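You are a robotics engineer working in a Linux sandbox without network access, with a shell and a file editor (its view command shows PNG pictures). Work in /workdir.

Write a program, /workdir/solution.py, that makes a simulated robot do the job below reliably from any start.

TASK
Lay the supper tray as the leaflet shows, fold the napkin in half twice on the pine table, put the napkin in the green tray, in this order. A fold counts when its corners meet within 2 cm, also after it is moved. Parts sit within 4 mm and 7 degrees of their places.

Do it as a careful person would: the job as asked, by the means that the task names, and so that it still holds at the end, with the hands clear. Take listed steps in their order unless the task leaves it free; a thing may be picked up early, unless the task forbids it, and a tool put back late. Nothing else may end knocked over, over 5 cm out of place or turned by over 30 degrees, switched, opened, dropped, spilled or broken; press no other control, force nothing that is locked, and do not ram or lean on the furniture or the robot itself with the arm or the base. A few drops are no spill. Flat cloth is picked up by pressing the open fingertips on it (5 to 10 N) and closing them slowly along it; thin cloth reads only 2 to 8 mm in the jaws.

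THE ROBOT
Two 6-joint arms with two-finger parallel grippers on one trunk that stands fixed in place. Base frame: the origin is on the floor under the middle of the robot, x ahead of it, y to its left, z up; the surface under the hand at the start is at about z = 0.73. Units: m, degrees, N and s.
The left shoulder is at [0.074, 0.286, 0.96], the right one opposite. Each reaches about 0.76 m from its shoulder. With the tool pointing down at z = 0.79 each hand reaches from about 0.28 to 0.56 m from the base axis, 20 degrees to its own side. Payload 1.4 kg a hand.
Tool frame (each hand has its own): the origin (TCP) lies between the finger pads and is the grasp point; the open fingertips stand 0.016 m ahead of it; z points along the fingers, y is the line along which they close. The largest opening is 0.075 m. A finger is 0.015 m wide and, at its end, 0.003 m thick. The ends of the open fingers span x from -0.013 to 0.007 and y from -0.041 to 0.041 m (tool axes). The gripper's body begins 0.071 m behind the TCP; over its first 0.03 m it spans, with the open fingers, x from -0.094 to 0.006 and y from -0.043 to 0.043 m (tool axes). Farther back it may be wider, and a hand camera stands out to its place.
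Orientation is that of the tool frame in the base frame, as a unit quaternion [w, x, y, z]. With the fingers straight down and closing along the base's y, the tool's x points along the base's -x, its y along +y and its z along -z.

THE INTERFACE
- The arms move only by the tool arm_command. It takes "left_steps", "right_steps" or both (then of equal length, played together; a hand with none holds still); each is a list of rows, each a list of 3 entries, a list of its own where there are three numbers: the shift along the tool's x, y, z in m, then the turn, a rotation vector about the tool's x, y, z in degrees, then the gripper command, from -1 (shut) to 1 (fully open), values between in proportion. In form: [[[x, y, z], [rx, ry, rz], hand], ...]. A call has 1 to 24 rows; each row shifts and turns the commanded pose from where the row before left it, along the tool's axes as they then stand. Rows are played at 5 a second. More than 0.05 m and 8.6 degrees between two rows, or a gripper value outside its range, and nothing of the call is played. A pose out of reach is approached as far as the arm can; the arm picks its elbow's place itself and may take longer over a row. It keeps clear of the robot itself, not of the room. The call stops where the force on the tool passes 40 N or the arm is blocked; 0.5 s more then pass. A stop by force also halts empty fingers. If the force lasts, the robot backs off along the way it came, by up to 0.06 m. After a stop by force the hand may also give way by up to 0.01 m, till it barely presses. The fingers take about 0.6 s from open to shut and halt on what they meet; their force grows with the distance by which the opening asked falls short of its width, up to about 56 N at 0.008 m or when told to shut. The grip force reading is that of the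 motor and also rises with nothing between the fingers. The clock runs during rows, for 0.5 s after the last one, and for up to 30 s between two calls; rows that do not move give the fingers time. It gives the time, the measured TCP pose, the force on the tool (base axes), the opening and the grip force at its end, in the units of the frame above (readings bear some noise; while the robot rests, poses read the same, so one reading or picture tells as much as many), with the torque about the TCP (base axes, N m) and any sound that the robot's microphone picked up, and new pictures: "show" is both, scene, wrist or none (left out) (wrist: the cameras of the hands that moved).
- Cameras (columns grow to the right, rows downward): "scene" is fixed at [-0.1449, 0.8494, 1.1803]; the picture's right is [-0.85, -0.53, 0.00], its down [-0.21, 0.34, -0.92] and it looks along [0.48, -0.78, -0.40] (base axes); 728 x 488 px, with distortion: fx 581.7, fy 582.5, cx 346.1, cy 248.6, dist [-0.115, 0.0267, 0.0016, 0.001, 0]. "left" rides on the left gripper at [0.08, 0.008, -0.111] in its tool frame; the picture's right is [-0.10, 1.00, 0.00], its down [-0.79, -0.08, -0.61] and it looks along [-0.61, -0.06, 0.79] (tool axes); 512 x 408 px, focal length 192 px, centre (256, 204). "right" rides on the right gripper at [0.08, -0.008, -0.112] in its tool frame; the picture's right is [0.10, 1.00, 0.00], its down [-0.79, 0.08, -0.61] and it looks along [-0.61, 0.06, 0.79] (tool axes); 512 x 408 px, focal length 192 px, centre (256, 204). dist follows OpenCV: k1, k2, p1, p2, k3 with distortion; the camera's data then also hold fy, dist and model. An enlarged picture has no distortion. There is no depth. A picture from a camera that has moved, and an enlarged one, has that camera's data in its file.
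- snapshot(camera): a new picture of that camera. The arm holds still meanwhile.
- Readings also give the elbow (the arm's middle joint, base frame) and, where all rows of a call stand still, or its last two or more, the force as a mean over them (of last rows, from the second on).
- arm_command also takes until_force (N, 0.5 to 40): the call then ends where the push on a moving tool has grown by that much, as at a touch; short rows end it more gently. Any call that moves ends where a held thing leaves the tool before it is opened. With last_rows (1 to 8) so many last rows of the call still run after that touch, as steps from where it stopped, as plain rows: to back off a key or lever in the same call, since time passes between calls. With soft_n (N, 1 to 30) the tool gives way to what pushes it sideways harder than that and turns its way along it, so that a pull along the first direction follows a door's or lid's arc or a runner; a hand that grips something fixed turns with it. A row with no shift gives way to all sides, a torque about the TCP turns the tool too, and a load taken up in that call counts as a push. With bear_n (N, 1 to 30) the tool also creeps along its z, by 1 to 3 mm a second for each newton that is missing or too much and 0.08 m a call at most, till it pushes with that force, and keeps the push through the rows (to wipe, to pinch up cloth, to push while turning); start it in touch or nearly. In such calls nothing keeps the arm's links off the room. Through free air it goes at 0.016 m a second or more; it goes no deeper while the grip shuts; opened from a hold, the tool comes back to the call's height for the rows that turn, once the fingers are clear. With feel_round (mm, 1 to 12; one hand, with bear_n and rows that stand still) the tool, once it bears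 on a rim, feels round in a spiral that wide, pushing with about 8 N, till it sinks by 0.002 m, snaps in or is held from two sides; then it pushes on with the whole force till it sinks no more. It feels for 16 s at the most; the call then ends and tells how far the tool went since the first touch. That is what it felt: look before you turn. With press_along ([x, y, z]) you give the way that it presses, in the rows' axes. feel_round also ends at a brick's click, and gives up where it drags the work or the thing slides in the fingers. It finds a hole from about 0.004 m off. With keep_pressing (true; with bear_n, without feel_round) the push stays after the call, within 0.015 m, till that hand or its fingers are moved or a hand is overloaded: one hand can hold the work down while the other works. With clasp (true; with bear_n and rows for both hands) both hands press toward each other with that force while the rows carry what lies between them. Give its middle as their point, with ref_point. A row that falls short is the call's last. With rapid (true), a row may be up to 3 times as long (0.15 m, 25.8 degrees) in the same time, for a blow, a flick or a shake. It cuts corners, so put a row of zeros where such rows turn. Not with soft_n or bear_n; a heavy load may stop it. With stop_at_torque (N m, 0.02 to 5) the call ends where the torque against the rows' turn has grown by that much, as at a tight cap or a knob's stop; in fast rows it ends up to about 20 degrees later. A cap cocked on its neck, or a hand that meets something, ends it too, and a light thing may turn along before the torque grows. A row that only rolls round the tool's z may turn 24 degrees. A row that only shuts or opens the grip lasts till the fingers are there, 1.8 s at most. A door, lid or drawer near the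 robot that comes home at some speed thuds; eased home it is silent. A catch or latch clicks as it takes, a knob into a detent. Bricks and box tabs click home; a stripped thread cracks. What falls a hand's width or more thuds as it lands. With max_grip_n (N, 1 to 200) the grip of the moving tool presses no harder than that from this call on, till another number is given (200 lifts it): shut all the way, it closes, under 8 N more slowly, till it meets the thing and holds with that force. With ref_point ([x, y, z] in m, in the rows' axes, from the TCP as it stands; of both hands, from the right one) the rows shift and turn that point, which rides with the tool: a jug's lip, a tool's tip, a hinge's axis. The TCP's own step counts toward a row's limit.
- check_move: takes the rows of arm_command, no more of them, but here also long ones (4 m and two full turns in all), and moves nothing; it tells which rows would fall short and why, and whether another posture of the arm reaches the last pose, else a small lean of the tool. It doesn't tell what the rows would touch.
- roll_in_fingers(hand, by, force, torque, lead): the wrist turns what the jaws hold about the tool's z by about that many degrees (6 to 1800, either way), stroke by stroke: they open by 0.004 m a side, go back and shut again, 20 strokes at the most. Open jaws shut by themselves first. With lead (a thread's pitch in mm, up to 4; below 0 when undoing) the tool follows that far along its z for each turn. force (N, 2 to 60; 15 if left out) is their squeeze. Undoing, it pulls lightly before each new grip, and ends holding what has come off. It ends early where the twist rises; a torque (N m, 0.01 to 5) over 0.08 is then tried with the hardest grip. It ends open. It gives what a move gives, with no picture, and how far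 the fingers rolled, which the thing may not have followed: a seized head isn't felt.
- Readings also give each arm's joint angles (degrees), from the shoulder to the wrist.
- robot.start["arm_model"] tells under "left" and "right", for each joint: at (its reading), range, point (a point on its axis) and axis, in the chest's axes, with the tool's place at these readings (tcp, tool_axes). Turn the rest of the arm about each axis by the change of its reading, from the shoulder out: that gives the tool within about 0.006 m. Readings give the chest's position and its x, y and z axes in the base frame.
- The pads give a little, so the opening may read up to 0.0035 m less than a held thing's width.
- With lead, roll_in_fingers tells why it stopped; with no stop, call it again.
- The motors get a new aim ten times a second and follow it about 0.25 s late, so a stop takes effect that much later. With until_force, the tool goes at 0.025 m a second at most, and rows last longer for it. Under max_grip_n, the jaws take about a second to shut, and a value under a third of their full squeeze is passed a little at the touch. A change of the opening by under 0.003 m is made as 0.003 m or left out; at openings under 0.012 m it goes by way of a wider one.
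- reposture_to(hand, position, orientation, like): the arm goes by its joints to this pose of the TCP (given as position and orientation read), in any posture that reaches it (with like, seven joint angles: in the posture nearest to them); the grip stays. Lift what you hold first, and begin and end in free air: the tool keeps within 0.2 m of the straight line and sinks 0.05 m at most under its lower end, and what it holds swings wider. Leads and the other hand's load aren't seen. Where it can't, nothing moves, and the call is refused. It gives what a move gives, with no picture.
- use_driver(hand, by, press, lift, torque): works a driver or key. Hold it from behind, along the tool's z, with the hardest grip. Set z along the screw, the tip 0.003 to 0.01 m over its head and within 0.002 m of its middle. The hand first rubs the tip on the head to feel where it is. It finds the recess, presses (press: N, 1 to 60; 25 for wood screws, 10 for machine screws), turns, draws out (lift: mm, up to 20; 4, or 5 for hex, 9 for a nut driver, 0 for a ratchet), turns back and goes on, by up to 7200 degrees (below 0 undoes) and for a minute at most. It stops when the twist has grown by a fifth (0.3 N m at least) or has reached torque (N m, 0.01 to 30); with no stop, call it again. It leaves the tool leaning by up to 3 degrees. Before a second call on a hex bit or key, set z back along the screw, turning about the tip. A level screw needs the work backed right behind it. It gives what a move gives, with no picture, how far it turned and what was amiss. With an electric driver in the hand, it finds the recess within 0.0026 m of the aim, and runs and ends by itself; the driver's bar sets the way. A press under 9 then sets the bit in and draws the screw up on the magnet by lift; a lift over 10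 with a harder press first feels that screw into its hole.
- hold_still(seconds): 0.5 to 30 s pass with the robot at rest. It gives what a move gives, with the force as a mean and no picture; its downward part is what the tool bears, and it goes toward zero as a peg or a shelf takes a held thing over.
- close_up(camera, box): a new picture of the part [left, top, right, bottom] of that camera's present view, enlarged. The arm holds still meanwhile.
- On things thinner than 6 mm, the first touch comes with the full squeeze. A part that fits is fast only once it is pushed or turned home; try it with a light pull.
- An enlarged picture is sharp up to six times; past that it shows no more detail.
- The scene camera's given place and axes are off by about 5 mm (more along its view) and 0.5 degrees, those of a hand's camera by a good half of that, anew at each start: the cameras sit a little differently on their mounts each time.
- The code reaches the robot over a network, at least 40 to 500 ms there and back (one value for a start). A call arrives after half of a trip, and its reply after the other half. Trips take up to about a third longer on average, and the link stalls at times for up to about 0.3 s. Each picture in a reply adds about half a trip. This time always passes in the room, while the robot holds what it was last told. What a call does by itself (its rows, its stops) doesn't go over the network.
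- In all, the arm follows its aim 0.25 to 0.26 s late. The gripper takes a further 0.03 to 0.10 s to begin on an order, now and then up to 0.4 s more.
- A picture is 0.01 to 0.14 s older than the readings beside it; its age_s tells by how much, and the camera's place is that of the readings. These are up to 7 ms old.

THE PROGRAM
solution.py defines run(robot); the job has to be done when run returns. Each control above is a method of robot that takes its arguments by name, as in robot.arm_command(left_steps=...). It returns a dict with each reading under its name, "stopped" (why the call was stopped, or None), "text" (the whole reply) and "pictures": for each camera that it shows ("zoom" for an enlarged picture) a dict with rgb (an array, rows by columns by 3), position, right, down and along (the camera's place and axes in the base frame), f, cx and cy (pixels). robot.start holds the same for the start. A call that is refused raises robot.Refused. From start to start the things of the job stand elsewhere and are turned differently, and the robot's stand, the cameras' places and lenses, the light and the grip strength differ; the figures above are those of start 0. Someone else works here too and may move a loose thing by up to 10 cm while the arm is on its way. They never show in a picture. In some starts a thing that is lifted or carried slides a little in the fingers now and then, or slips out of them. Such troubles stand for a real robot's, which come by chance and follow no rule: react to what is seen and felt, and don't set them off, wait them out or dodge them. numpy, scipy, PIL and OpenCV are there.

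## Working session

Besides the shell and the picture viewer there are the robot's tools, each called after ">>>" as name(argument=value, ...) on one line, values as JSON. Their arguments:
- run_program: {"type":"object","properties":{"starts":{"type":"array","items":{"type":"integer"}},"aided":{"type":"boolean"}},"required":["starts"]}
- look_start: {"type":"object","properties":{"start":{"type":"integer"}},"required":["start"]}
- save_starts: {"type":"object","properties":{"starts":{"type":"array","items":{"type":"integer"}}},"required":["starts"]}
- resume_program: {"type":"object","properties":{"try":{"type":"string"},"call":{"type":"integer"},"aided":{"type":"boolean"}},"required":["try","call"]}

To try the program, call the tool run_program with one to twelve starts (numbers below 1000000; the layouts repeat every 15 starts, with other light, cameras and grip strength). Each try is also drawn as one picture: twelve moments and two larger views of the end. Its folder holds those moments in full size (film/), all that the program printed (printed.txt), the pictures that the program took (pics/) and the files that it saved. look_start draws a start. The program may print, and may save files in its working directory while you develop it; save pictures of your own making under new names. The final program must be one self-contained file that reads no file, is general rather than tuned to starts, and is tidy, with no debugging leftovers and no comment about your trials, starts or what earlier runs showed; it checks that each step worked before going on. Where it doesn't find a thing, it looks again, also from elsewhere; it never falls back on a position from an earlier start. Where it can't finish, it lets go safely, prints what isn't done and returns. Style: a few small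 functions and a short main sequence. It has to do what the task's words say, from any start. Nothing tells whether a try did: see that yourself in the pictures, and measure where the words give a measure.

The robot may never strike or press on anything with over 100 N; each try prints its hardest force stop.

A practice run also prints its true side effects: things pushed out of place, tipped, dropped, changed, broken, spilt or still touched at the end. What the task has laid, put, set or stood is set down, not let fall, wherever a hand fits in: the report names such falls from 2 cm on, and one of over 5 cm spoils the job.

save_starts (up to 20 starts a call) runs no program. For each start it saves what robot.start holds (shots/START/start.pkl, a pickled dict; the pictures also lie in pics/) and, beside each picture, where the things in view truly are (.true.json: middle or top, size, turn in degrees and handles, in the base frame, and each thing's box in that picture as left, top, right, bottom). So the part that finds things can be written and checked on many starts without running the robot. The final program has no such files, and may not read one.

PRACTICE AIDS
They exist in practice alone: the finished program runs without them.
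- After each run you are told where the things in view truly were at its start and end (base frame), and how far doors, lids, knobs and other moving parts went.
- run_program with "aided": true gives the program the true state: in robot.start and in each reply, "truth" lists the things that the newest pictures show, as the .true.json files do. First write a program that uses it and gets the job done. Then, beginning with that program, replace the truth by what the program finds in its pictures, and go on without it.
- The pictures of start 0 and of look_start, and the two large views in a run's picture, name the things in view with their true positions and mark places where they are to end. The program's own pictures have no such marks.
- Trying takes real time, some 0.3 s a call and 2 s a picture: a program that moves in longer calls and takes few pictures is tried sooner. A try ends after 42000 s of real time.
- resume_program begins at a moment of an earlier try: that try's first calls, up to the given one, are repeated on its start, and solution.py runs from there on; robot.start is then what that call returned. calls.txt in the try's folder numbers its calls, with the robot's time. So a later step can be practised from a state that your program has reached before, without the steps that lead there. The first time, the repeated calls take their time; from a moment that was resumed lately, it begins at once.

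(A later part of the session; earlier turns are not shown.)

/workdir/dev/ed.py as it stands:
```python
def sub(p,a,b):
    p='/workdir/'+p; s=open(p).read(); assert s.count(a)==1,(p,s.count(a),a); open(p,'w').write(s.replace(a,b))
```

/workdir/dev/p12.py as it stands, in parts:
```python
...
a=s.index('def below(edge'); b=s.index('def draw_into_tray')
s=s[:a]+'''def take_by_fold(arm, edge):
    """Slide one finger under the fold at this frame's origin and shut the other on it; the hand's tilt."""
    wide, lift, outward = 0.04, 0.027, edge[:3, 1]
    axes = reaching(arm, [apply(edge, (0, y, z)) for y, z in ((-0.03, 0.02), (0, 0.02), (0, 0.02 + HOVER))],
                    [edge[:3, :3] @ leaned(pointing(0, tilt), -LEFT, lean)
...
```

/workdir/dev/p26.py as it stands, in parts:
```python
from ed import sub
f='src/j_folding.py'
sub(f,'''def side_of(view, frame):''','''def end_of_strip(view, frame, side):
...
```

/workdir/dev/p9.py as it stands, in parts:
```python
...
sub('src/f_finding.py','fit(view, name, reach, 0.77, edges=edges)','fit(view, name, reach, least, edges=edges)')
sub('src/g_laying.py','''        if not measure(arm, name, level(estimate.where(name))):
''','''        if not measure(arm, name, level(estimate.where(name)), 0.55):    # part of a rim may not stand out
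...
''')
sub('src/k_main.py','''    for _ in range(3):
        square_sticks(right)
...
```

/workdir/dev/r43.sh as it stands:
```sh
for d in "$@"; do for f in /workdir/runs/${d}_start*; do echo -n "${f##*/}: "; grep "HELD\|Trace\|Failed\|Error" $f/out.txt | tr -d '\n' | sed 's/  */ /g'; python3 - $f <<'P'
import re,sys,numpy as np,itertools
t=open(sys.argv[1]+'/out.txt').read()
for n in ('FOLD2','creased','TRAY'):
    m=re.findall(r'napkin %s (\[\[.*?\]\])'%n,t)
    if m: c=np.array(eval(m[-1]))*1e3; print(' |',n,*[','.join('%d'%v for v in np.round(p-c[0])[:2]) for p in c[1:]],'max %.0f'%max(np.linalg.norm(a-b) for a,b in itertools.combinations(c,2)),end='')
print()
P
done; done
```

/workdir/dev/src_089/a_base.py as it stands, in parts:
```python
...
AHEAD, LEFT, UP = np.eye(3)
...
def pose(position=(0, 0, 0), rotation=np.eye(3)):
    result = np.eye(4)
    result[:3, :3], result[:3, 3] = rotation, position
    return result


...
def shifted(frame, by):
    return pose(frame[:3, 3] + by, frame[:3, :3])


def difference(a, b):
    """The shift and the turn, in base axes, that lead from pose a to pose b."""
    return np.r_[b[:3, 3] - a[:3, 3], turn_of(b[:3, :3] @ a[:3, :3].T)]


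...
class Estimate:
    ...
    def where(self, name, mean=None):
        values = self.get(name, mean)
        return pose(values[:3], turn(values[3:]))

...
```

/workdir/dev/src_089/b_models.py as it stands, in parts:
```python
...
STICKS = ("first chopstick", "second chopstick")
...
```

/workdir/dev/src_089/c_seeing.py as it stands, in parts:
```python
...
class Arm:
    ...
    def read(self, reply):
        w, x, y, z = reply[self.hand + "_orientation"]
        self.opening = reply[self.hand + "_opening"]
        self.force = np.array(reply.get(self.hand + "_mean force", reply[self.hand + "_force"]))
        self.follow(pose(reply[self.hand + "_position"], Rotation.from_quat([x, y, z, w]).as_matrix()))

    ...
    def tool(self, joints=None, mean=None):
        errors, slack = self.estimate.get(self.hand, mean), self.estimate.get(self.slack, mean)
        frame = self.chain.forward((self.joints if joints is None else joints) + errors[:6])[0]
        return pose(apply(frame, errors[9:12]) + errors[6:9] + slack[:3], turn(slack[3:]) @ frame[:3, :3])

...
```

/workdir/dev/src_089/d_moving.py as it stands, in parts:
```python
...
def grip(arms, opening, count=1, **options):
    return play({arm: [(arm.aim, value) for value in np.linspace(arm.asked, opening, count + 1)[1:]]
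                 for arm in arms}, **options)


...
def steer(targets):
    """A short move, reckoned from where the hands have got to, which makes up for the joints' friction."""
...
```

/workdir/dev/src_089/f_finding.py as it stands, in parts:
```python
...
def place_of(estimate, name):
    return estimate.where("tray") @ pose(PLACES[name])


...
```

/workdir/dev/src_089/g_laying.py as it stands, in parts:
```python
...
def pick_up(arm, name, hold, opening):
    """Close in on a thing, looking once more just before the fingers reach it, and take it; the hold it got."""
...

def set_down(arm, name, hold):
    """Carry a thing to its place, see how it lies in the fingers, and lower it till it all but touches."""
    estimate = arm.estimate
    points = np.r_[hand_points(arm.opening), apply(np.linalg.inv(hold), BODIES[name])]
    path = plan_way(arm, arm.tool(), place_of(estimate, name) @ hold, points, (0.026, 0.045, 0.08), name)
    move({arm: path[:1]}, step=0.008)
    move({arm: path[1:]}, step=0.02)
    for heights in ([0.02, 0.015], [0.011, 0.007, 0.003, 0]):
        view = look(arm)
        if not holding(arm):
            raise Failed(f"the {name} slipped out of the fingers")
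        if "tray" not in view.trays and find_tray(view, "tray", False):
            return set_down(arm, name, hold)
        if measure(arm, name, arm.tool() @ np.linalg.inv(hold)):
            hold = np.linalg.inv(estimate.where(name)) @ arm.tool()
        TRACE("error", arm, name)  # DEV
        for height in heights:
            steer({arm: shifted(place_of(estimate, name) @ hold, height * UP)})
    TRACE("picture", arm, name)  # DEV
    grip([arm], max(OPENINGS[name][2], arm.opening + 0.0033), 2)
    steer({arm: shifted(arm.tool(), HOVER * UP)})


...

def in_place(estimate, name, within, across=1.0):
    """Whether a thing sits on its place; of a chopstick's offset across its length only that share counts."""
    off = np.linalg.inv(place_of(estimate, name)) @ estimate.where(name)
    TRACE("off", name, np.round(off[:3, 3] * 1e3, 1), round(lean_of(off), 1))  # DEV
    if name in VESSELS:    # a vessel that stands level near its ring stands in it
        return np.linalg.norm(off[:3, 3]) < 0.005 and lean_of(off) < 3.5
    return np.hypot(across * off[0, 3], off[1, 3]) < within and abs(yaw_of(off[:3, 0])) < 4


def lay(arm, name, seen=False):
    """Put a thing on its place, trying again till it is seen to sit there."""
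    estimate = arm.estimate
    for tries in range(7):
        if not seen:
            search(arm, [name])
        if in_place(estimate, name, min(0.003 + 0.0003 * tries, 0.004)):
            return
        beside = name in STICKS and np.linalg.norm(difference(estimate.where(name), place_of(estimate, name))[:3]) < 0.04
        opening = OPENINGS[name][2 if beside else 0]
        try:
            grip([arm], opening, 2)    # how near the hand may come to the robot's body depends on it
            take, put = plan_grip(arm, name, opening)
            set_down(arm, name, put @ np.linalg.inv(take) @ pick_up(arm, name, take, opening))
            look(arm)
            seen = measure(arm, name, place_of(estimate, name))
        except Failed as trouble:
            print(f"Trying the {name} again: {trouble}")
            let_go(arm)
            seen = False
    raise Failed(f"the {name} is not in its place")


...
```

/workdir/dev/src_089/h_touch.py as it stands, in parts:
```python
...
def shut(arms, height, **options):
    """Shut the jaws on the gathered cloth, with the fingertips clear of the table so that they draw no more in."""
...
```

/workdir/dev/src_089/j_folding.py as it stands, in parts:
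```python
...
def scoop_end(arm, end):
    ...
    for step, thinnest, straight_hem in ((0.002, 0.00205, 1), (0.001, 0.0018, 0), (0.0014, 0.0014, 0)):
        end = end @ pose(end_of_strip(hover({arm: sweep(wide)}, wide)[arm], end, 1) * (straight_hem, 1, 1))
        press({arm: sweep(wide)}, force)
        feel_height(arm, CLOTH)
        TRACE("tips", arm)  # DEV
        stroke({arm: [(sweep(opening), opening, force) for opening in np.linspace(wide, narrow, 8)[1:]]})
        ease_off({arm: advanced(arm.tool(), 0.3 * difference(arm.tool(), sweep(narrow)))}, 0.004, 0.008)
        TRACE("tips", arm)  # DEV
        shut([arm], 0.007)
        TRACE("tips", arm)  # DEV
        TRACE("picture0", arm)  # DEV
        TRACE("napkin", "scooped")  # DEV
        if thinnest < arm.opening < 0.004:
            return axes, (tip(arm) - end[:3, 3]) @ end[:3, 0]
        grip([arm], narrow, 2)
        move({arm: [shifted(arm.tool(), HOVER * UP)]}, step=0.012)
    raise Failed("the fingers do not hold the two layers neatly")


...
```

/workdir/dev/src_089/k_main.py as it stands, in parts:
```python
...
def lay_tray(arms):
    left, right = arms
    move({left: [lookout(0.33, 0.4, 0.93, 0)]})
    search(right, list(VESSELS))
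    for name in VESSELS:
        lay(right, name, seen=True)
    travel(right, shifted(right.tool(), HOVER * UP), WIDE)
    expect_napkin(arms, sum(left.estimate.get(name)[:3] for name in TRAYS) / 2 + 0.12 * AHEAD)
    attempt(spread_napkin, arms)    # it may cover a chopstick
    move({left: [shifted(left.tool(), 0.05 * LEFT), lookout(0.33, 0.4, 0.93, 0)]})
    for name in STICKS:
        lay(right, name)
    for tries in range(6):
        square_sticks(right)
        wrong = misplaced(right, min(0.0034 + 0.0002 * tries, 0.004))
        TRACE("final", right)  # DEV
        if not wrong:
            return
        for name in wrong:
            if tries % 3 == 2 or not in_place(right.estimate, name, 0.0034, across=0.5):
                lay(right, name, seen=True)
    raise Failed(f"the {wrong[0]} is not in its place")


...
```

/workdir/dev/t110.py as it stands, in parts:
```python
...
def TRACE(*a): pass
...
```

```bash
cd /workdir/dev; python3 - <<'E'
from ed import sub
sub('src/j_folding.py','''        shut([arm], 0.007)
        TRACE("tips", arm)  # DEV
''','''        shut([arm], 0.007)
        for _ in range(3):
            if arm.opening > 0.004:    # the hem stands across the jaws; it turns when they move off it
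                grip([arm], 0.018, 2)
                steer({arm: shifted(arm.tool(), 0.006 * end[:3, 0])})
                grip([arm], 0.0, 3)
                thinnest = min(thinnest, 0.0018)
                TRACE("NOTE unjam", round(arm.opening * 1e3, 1))  # DEV
        TRACE("tips", arm)  # DEV
''')
E
./x.sh e43.py "dict(ops=[(.018,.006,0,0)]*3)" 076_265:256 076_279:253 058_237:265
cd ..; awk '/napkin seen/{f=1} /napkin gathered/{f=0} f' runs/089_start342/out.txt | grep "Trying\|plan\|ERR\|NOTE sq\|  off\|spot" | cut -c1-150 | head -90
```

```text
2040 lines
   spot first chopstick [ 0.663  0.206 -0.096 10.   ]
   off first chopstick [-18.1 292.9  -5.8] 0.4
   plan first chopstick 2.66 tilt 0 spins 20 0
   ERR first chopstick est-true [-1.  -1.7 -0.1] true-place [-17.5 292.   -6. ] tilt 0.1 0 yaw 10.9 101.0
   ERR first chopstick est-true [ 1.8 -4.  -0.6] true-place [-2.5  5.  27. ] tilt 1.0 20 yaw -0.0 90.0
   ERR first chopstick est-true [ 2.1 -4.   0.5] true-place [-0.5  3.  17. ] tilt 1.0 19 yaw -0.1 90.0
   ERR first chopstick est-true [ 2.1 -6.  17.5] true-place [-0.5  5.   0. ] tilt 1.0 1 yaw -0.1 90.0
   off first chopstick [-3.1  1.3  0.1] 0.1
   plan first chopstick 2.55 tilt 0 spins 0 0
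   ERR first chopstick est-true [ 1.  -3.4  0.4] true-place [-3.5  5.   0. ] tilt 0.1 0 yaw 0.1 90.0
   ERR first chopstick est-true [ 1.3 -4.2  2.7] true-place [-2.5  5.  24. ] tilt 0.8 1 yaw 0.4 91.0
   ERR first chopstick est-true [ 1.8 -3.8  3.4] true-place [ 0.5  3.  14. ] tilt 0.8 0 yaw -0.3 90.0
   ERR first chopstick est-true [ 2.8 -4.8 17.4] true-place [-0.5  4.   0. ] tilt 0.8 0 yaw -0.3 90.0
   off first chopstick [-2.3  1.2  0.2] 0.1
   spot second chopstick [ 0.565  0.244 -0.086 10.   ]
   off second chopstick [  7.7 300.2  -6.2] 0.1
   plan second chopstick 2.08 tilt 0 spins 0 0
   ERR second chopstick est-true [ 1.6 -0.4 -0. ] true-place [  8. 299.  -6.] tilt 0.2 0 yaw 10.8 101.0
   ERR second chopstick est-true [ 2.3 -3.2  0.6] true-place [-3.  4. 45.] tilt 0.3 0 yaw 0.3 91.0
   ERR second chopstick est-true [ 1.8 -3.1  2.8] true-place [-2.  2. 14.] tilt 0.8 1 yaw 0.0 90.0
   ERR second chopstick est-true [-0.2 -4.1 16.8] true-place [0. 3. 0.] tilt 0.8 0 yaw 0.0 90.0
   off second chopstick [-0.4  0.3  0.2] 0.1
   NOTE squeeze 11.5 0.6
   off rice bowl [-0.4 -1.2  1.9] 0.8
   off relish dish [-2.1 -2.2  2.2] 0.7
   off tea cup [-0.7 -0.8  1. ] 0.8
   off first chopstick [ 0.4  4.8 -0.8] 0.9
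   off second chopstick [-1.5  3.5 -0.9] 0.8
FINAL   ERR rice bowl est-true [ 0.3 -1.5  2.2] true-place [-0.5  0.  -0.2] tilt 0.8 0 yaw 0.0 99.0
FINAL   ERR relish dish est-true [-1.1 -1.3  2.5] true-place [-1.  -1.  -0.2] tilt 0.7 0 yaw -0.0 -99.0
FINAL   ERR tea cup est-true [-0.5 -1.1  0.7] true-place [0.  0.  0.3] tilt 0.8 0 yaw 0.0 -127.0
FINAL   ERR first chopstick est-true [-0.1  0.8 -0.8] true-place [0.5 4.  0. ] tilt 0.9 0 yaw -0.1 90.0
FINAL   ERR second chopstick est-true [ 0.5  0.5 -0.9] true-place [-2.  3.  0.] tilt 0.8 0 yaw -0.4 90.0
   off first chopstick [ 0.4  4.8 -0.8] 0.9
   off first chopstick [ 0.4  4.8 -0.8] 0.9
   plan first chopstick 2.49 tilt 0 spins 0 0
   ERR first chopstick est-true [ 0.5 -2.8 -0.5] true-place [0.5 4.  0. ] tilt 0.1 0 yaw 0.1 90.0
Trying the first chopstick again: the fingers did not get round the first chopstick
   spot first chopstick [ 0.481  0.222 -0.382  0.   ]
   off first chopstick [ 0.7  3.8 -1.5] 0.1
   plan first chopstick 2.52 tilt 0 spins 0 0
   ERR first chopstick est-true [ 0.7 -3.1 -1.2] true-place [0.5 4.  0. ] tilt 0.1 0 yaw 0.0 90.0
Trying the first chopstick again: the fingers did not get round the first chopstick
   spot first chopstick [ 0.473  0.222 -0.382  0.   ]
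   off first chopstick [ 0.8  3.9 -1.5] 0.1
   plan first chopstick 2.52 tilt 0 spins 0 0
   ERR first chopstick est-true [ 0.7 -3.3 -1.2] true-place [0.5 4.  0. ] tilt 0.1 0 yaw 0.2 90.0
Trying the first chopstick again: the fingers did not get round the first chopstick
   spot first chopstick [ 0.473  0.222 -0.382  0.   ]
   off first chopstick [ 0.6  4.  -1.5] 0.2
   plan first chopstick 2.52 tilt 0 spins 0 0
   ERR first chopstick est-true [ 1.3 -3.  -1.1] true-place [0.5 4.  0. ] tilt 0.1 0 yaw 0.1 90.0
Trying the first chopstick again: the fingers did not get round the first chopstick
   spot first chopstick [ 0.472  0.222 -0.382  0.   ]
   off first chopstick [-0.   4.  -1.4] 0.1
   plan first chopstick 2.52 tilt 0 spins 0 0
   ERR first chopstick est-true [ 0.6 -3.2 -1.1] true-place [0.5 4.  0. ] tilt 0.1 0 yaw -0.0 90.0
   ERR first chopstick est-true [ 2.  -3.1  1.3] true-place [-2.5  5.  24. ] tilt 0.7 0 yaw 0.1 90.0
   ERR first chopstick est-true [ 2.  -2.9  2.4] true-place [-0.5  2.  15. ] tilt 0.8 1 yaw 0.0 90.0
   ERR first chopstick est-true [ 3.  -4.9 17.4] true-place [-1.5  4.   0. ] tilt 0.8 1 yaw 0.0 90.0
   off first chopstick [-1.4  1.4  0.2] 0.1
   off second chopstick [-1.4  3.5 -0.9] 0.8
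   off second chopstick [-1.4  3.5 -0.9] 0.8
   plan second chopstick 2.68 tilt 0 spins 0 0
Trying the second chopstick again: the second chopstick is no longer there
   spot second chopstick [ 0.617  0.238 -0.388  0.   ]
   off second chopstick [ 3.2  1.8 -1.6] 0.1
   plan second chopstick 2.88 tilt 0 spins 0 0
   ERR second chopstick est-true [ 0.9 -3.1 -1.3] true-place [3. 2. 0.] tilt 0.1 0 yaw -0.0 90.0
   ERR second chopstick est-true [ 1.8 -2.7  1.5] true-place [ 0.  3. 26.] tilt 0.9 0 yaw -0.1 90.0
   ERR second chopstick est-true [ 1.  -2.7  1.8] true-place [ 0.  3. 15.] tilt 1.0 1 yaw 0.4 91.0
   ERR second chopstick est-true [-0.  -2.7 16.8] true-place [1. 3. 0.] tilt 1.0 0 yaw 0.4 90.0
   off second chopstick [-0.5  0.8  0.1] 0.1
   NOTE squeeze 11.5 0.1
   off rice bowl [ 0.1 -1.   1.7] 0.7
   off relish dish [-1.5 -1.8  2.2] 0.6
   off tea cup [-0.3 -0.3  1.1] 1.0
   off first chopstick [ 1.2  5.2 -0.9] 0.9
   off second chopstick [-1.1  4.  -0.9] 0.9
FINAL   ERR rice bowl est-true [-0.2 -1.2  2. ] true-place [ 0.5  0.  -0.2] tilt 0.7 0 yaw 0.0 99.0
FINAL   ERR relish dish est-true [-0.6  0.   2.4] true-place [-1.  -2.  -0.2] tilt 0.6 0 yaw -0.0 -99.0
FINAL   ERR tea cup est-true [-1.   0.3  0.9] true-place [ 1.  -1.   0.3] tilt 1.0 0 yaw 0.0 -127.0
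FINAL   ERR first chopstick est-true [ 0.7  1.2 -0.9] true-place [0.5 4.  0. ] tilt 0.9 0 yaw -0.2 90.0
FINAL   ERR second chopstick est-true [-0.1  1.  -0.9] true-place [-1.  3.  0.] tilt 0.9 0 yaw -0.4 90.0
   off first chopstick [ 1.2  5.2 -0.9] 0.9
   off first chopstick [ 1.2  5.2 -0.9] 0.9
   plan first chopstick 2.53 tilt 0 spins 0 0
   ERR first chopstick est-true [ 0.9 -2.8 -0.6] true-place [0.5 4.  0. ] tilt 0.1 0 yaw -0.1 90.0
Trying the first chopstick again: the fingers did not get round the first chopstick
   spot first chopstick [ 0.494  0.222 -0.384  0.   ]
```

>>> resume_program(try="076_start265", call=256, aided=true)

```text
start 265: the program ran to its end; ended at 465 s after 33 calls; force stops 0; side effects: none; picture: runs/096_start265/film.png
truly, at the start (base frame, m): rice bowl middle [0.601, -0.277, 0.757], turned 127.0 degrees; relish dish middle [0.547, -0.458, 0.743], turned 118.0 degrees; tea cup middle [0.65, -0.457, 0.759], turned 7.0 degrees; long chopstick middle [0.338, -0.084, 0.747], turned 94.0 degrees; long chopstick middle [0.376, -0.081, 0.747], turned 94.0 degrees; napkin middle [0.521, -0.045, 0.735], its own corners [[0.669, -0.227, 0.731], [0.698, 0.095, 0.731], [0.385, 0.123, 0.751], [0.356, -0.188, 0.741]], 100% lying open; pine table top [0.648, -0.11, 0.73], turned 90.0 degrees; basket top [0.413, 0.197, 0.735], turned -92.0 degrees; chopstick stand middle [0.357, -0.082, 0.736], turned -86.0 degrees; supper tray middle [0.383, -0.385, 0.742], turned -90.0 degrees; green tray middle [0.413, 0.197, 0.745], turned -92.0 degrees
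truly, at the end (base frame, m): rice bowl middle [0.404, -0.307, 0.762], turned 131.0 degrees; relish dish middle [0.413, -0.404, 0.748], turned 103.0 degrees; tea cup middle [0.413, -0.48, 0.764], turned -23.0 degrees; long chopstick middle [0.319, -0.387, 0.753], turned 90.0 degrees; long chopstick middle [0.33, -0.385, 0.753], turned 90.0 degrees; napkin middle [0.567, -0.219, 0.734], its own corners [[0.659, -0.278, 0.731], [0.659, -0.278, 0.732], [0.659, -0.267, 0.734], [0.658, -0.273, 0.731]], 27% lying open; pine table top [0.648, -0.11, 0.73], turned 90.0 degrees; basket top [0.413, 0.197, 0.735], turned -92.0 degrees; chopstick stand middle [0.357, -0.082, 0.736], turned -86.0 degrees; supper tray leaflet middle [0.84, -0.162, 0.863], turned -91.0 degrees; supper tray middle [0.383, -0.385, 0.742], turned -90.0 degrees; green tray middle [0.413, 0.197, 0.745], turned -92.0 degrees
```

>>> resume_program(try="076_start279", call=253, aided=true)

```text
start 279: the program ran to its end; ended at 414 s after 34 calls; force stops 0; side effects: none; picture: runs/097_start279/film.png
truly, at the start (base frame, m): rice bowl middle [0.616, -0.17, 0.757], turned 131.0 degrees; relish dish middle [0.693, -0.307, 0.743], turned 80.0 degrees; tea cup middle [0.561, -0.358, 0.759], turned -165.0 degrees; long chopstick middle [0.319, 0.01, 0.747], turned 93.0 degrees; long chopstick middle [0.357, 0.012, 0.747], turned 93.0 degrees; napkin middle [0.54, 0.046, 0.732], its own corners [[0.688, -0.137, 0.731], [0.719, 0.184, 0.731], [0.404, 0.191, 0.768], [0.368, -0.093, 0.734]], 100% lying open; pine table top [0.648, -0.01, 0.73], turned 90.0 degrees; basket top [0.452, 0.296, 0.735], turned -90.0 degrees; chopstick stand middle [0.338, 0.011, 0.736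], turned -87.0 degrees; supper tray middle [0.383, -0.285, 0.742], turned -90.0 degrees; green tray middle [0.452, 0.296, 0.745], turned -90.0 degrees
truly, at the end (base frame, m): rice bowl middle [0.404, -0.207, 0.762], turned 136.0 degrees; relish dish middle [0.413, -0.303, 0.748], turned 171.0 degrees; tea cup middle [0.411, -0.378, 0.764], turned -165.0 degrees; long chopstick middle [0.322, -0.284, 0.753], turned 90.0 degrees; long chopstick middle [0.332, -0.284, 0.753], turned 90.0 degrees; napkin middle [0.582, -0.224, 0.734], its own corners [[0.671, -0.29, 0.732], [0.672, -0.292, 0.733], [0.666, -0.285, 0.734], [0.667, -0.284, 0.731]], 27% lying open; pine table top [0.648, -0.01, 0.73], turned 90.0 degrees; basket top [0.452, 0.296, 0.735], turned -90.0 degrees; supper tray middle [0.383, -0.285, 0.742], turned -90.0 degrees; chopstick stand middle [0.338, 0.011, 0.736], turned -87.0 degrees; supper tray leaflet middle [0.89, -0.057, 0.863], turned -94.0 degrees; green tray middle [0.452, 0.296, 0.745], turned -90.0 degrees
```

```bash
cd /workdir/dev; ./r43.sh 096 097
```

```text
096_start265:  HELD0 0.0078 HELD again 0.0023 12.7 HELD now 0.0023 | FOLD2 0,-2 0,7 0,5 max 10 | creased 0,0 0,11 -1,5 max 11
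097_start279:  HELD0 0.0072 HELD again 0.0027 5.2 HELD now 0.0027 | FOLD2 1,-6 -6,1 -4,6 max 13 | creased 1,-2 -5,5 -4,6 max 10
```

```bash
cd /workdir/dev; cat > t124.py <<'E'
import re,glob,sys,numpy as np
for d in sorted(glob.glob('/workdir/runs/*_start*')):
    run=d.split('/')[-1]
    if run[:3] not in sys.argv[1:]: continue
    t=open(d+'/out.txt').read()
    F=re.findall(r'FINAL   ERR (\w+) chopstick est-true \[(.*?)\] true-place \[(.*?)\]',t)
    if not F: continue
    v=lambda s:np.array(s.split(),float)
    pre=t[:t.index('FINAL')]
    close=[v(re.findall(r'ERR %s chopstick est-true \[(.*?)\]'%n,pre)[-2]) for n in('first','second') if len(re.findall(r'ERR %s chopstick est-true'%n,pre))>1]
    f=lambda a:'%4.1f,%4.1f'%tuple(a[:2])
    print(run[9:],'L%-2d'%(int(run[9:])%15),'n',len(F)//2,'tries',t.count('chopstick again'),'| held bias',*map(f,close),'| top bias',*[f(v(x[1])) for x in F[-2:]],'| first',*[f(v(x[2])) for x in F[:2]],'| last %.1f'%max(np.hypot(*v(x[2])[:2]) for x in F[-2:]))
E
python3 t124.py 058 076 079 089
```

```text
230 L5  n 4 tries 2 | held bias  0.4,-1.8  1.1,-2.9 | top bias -0.2, 0.9 -0.4, 0.3 | first -0.5, 3.0 -3.0, 3.0 | last 3.2
231 L6  n 1 tries 0 | held bias  0.9,-0.7  0.6, 0.0 | top bias  0.9, 0.5  0.7, 0.5 | first -0.5,-1.0 -2.0,-1.0 | last 2.2
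234 L9  n 1 tries 0 | held bias  0.8,-0.6  1.0,-0.9 | top bias  0.5, 1.1  0.9, 0.8 | first  1.5, 1.0 -2.0, 1.0 | last 2.2
235 L10 n 1 tries 0 | held bias  0.3,-0.8  1.1, 0.0 | top bias  0.4, 0.8  1.1, 0.1 | first  0.5,-1.0 -1.0, 1.0 | last 1.4
237 L12 n 1 tries 0 | held bias  1.6,-0.8  1.4, 0.7 | top bias  0.7, 0.3  0.5, 0.3 | first -2.5, 0.0 -3.0, 0.0 | last 3.0
242 L2  n 1 tries 0 | held bias  0.6,-0.3  0.3, 0.8 | top bias  0.1, 0.6 -0.2, 1.1 | first  2.5, 0.0 -0.0, 0.0 | last 2.5
244 L4  n 1 tries 0 | held bias  0.7,-1.5  0.9,-0.8 | top bias -0.3, 0.4 -0.2, 0.2 | first  0.5, 2.0 -1.0, 2.0 | last 2.2
245 L5  n 3 tries 2 | held bias  0.4,-1.8  0.5,-1.9 | top bias -0.1, 0.3 -0.5, 0.7 | first  2.5, 3.0  1.0, 5.0 | last 3.4
246 L6  n 1 tries 0 | held bias  0.8,-0.4  0.6,-1.0 | top bias  0.4, 0.3  0.8, 0.7 | first  0.5, 2.0 -2.0, 1.0 | last 2.2
250 L10 n 1 tries 0 | held bias  1.0,-2.0  1.2, 0.3 | top bias  0.5, 0.5  0.2, 0.7 | first  0.5, 1.0 -1.0,-1.0 | last 1.4
257 L2  n 1 tries 0 | held bias  0.5,-0.3  1.3, 0.1 | top bias  0.5, 0.8  1.1, 1.3 | first -1.5, 0.0 -2.0, 0.0 | last 2.0
259 L4  n 1 tries 0 | held bias  2.1, 0.4  1.7, 0.7 | top bias  0.3, 0.1  0.6,-0.3 | first -1.5,-1.0 -3.0,-1.0 | last 3.2
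260 L5  n 2 tries 0 | held bias  1.0,-2.2  1.7,-2.3 | top bias  0.2, 0.8 -0.4, 0.3 | first  0.5, 1.0 -1.0, 3.0 | last 3.2
261 L6  n 1 tries 0 | held bias  0.7,-0.5  1.3,-0.4 | top bias  1.1,-0.3  0.6, 0.6 | first -1.5, 1.0 -2.0, 0.0 | last 2.0
264 L9  n 1 tries 0 | held bias  0.7, 0.0  1.5, 0.6 | top bias  0.3, 0.5 -0.1, 0.8 | first  0.5, 0.0 -1.0, 0.0 | last 1.0
265 L10 n 1 tries 0 | held bias  1.0, 0.4  1.7, 0.4 | top bias  0.4, 0.7  0.5, 0.7 | first -2.5,-2.0 -3.0, 0.0 | last 3.2
272 L2  n 1 tries 0 | held bias  0.4,-0.2  0.5,-0.7 | top bias  0.9, 0.5  0.3, 0.9 | first  1.5,-1.0 -2.0,-1.0 | last 2.2
275 L5  n 2 tries 0 | held bias  0.6,-2.4  1.0,-1.3 | top bias -0.1, 0.8 -0.6, 1.1 | first -0.5, 1.0 -2.0, 3.0 | last 1.8
276 L6  n 1 tries 0 | held bias  0.9, 0.6  1.2,-0.3 | top bias  0.7, 0.4  0.4, 1.0 | first  0.5, 0.0 -2.0,-1.0 | last 2.2
279 L9  n 1 tries 0 | held bias  0.2,-2.0  0.5,-0.8 | top bias  0.0, 0.9  0.3, 1.0 | first  0.5, 1.0 -1.0, 1.0 | last 1.4
280 L10 n 1 tries 0 | held bias  0.3,-2.7  0.8,-1.3 | top bias  0.4, 1.1 -0.3, 1.4 | first  0.5, 2.0  1.0, 1.0 | last 2.1
287 L2  n 1 tries 0 | held bias  0.5, 0.6  0.7, 1.4 | top bias  0.3, 0.8  0.9, 0.9 | first  1.5,-1.0 -1.0,-1.0 | last 1.8
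291 L6  n 1 tries 0 | held bias  1.2, 0.6  1.1, 0.9 | top bias -0.0, 0.0  0.0, 0.4 | first -1.5, 0.0 -2.0,-1.0 | last 2.2
292 L7  n 1 tries 0 | held bias  1.2,-2.6  0.4,-2.0 | top bias  1.8, 0.6  1.2, 0.6 | first -0.5, 2.0 -2.0, 2.0 | last 2.8
294 L9  n 1 tries 0 | held bias  0.9, 0.7  1.0, 0.9 | top bias  0.3, 0.8  0.7, 0.2 | first  1.5,-1.0 -2.0,-1.0 | last 2.2
295 L10 n 2 tries 3 | held bias  1.7, 0.2  1.5, 0.3 | top bias  0.4, 0.2 -0.1, 0.7 | first -2.5,-1.0 -3.0, 0.0 | last 2.2
296 L11 n 1 tries 0 | held bias  0.7, 0.5  1.4, 0.9 | top bias  0.2, 1.0  0.1, 0.4 | first -1.5,-1.0 -2.0,-1.0 | last 2.2
299 L14 n 1 tries 0 | held bias  0.7, 1.1  1.1, 1.6 | top bias  0.8, 1.0  0.5, 0.4 | first  1.5,-3.0 -2.0,-2.0 | last 3.4
304 L4  n 1 tries 0 | held bias  0.8,-1.9  0.6,-2.2 | top bias -0.6, 1.2 -0.2, 0.4 | first  1.5, 2.0  0.0, 2.0 | last 2.5
309 L9  n 1 tries 0 | held bias  0.5,-2.5  1.1,-1.6 | top bias  0.9, 1.1  0.1, 0.4 | first -1.5, 1.0 -1.0, 2.0 | last 2.2
310 L10 n 1 tries 0 | held bias  0.7, 1.2  0.9, 0.8 | top bias -0.8, 0.2 -0.4, 0.2 | first -0.5,-2.0 -2.0,-2.0 | last 2.8
319 L4  n 1 tries 0 | held bias  0.8, 0.8  1.2, 0.3 | top bias -0.2,-0.1  0.7, 0.4 | first  2.5,-1.0 -2.0,-1.0 | last 2.7
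334 L4  n 1 tries 0 | held bias  0.8,-1.2  0.6,-1.9 | top bias  0.2, 1.2  0.6, 0.8 | first  0.5, 1.0 -1.0, 2.0 | last 2.2
335 L5  n 1 tries 0 | held bias  0.9, 0.0  1.6, 1.5 | top bias -0.1, 1.3  0.3, 1.3 | first  2.5,-1.0 -1.0,-2.0 | last 2.7
336 L6  n 1 tries 0 | held bias  1.3, 1.6  1.0, 2.0 | top bias  0.4, 0.7  0.8, 0.5 | first  0.5,-1.0 -2.0,-1.0 | last 2.2
337 L7  n 1 tries 0 | held bias  0.7,-1.9  0.6,-3.2 | top bias -0.9, 0.4  0.6, 1.1 | first -0.5, 2.0 -2.0, 2.0 | last 2.8
338 L8  n 1 tries 0 | held bias  0.7, 0.7  0.9, 0.3 | top bias  0.8, 1.2  0.4, 0.7 | first  1.5,-2.0  0.0,-1.0 | last 2.5
339 L9  n 1 tries 0 | held bias  1.2, 1.1  0.8,-0.3 | top bias  0.1, 0.9  0.6, 0.5 | first  1.5, 0.0 -1.0, 1.0 | last 1.5
340 L10 n 1 tries 0 | held bias  1.0, 0.7  1.5, 1.2 | top bias  1.0, 0.7  0.6, 0.6 | first  1.5,-2.0  0.0,-2.0 | last 2.5
341 L11 n 1 tries 0 | held bias  1.6, 0.2  0.6, 0.5 | top bias  0.3, 0.7  0.5, 1.1 | first  0.5, 0.0 -1.0, 0.0 | last 1.0
342 L12 n 3 tries 6 | held bias  1.8,-3.8  1.8,-3.1 | top bias  0.6, 1.3  0.3, 0.8 | first  0.5, 4.0 -2.0, 3.0 | last 2.2
343 L13 n 1 tries 1 | held bias  1.7, 1.5  0.9,-0.4 | top bias  0.3, 0.9  0.4, 1.0 | first -1.5,-2.0 -2.0,-1.0 | last 2.5
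344 L14 n 1 tries 0 | held bias  0.3, 0.1  1.0,-0.8 | top bias  1.1, 0.5  0.9, 0.8 | first  0.5, 0.0 -1.0,-1.0 | last 1.4
345 L0  n 1 tries 0 | held bias  0.2,-0.5  0.1, 2.9 | top bias -0.1, 0.5  0.1, 1.1 | first  2.5, 1.0 -0.0,-3.0 | last 3.0
346 L1  n 1 tries 0 | held bias  1.0, 1.1  1.5, 1.4 | top bias  1.3, 0.8  0.7, 0.9 | first  0.5,-1.0  0.0,-2.0 | last 2.0
```

```bash
cd /workdir/dev; python3 - <<'E'
from ed import sub
g='src/g_laying.py'
sub(g,'def set_down(arm, name, hold):','def set_down(arm, name, hold, nudge):')
sub(g,'            return set_down(arm, name, hold)','            return set_down(arm, name, hold, nudge)')
sub(g,'steer({arm: shifted(place_of(estimate, name) @ hold, height * UP)})','steer({arm: place_of(estimate, name) @ pose((0, nudge, height)) @ hold})')
sub(g,'''def in_place(estimate, name, within, across=1.0):
    """Whether a thing sits on its place; of a chopstick's offset across its length only that share counts."""
    off = np.linalg.inv(place_of(estimate, name)) @ estimate.where(name)
''','''def offset_of(estimate, name):
    return np.linalg.inv(place_of(estimate, name)) @ estimate.where(name)


def in_place(estimate, name, within, across=1.0):
    """Whether a thing sits on its place; of a chopstick's offset across its length only that share counts."""
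    off = offset_of(estimate, name)
''')
sub(g,'''def lay(arm, name, seen=False):
    """Put a thing on its place, trying again till it is seen to sit there."""''','''def lay(arm, name, seen=False, nudge=0.0):
    """Put a thing on its place, aiming to the left by the nudge, and try again till it is seen to sit there."""''')
sub(g,'pick_up(arm, name, take, opening))','pick_up(arm, name, take, opening), nudge)')
sub(g,'''        beside = name in STICKS and np.linalg.norm(difference(estimate.where(name), place_of(estimate, name))[:3]) < 0.04
''','''        beside = name in STICKS and np.linalg.norm(offset_of(estimate, name)[:3, 3]) < 0.04
''')
sub('src/k_main.py','''                lay(right, name, seen=True)
    raise''','''                # Close up, a chopstick is seen at a slant, so part of its offset along its length would come again.
                along = offset_of(right.estimate, name)[1, 3]
                lay(right, name, True, np.clip(-0.6 * along, -0.0025, 0.0025) * (name in STICKS and abs(along) < 0.008))
    raise''')
E
python3 build.py; rm -rf src_098; cp -r ../src src_098
```

```text
2017 lines
```

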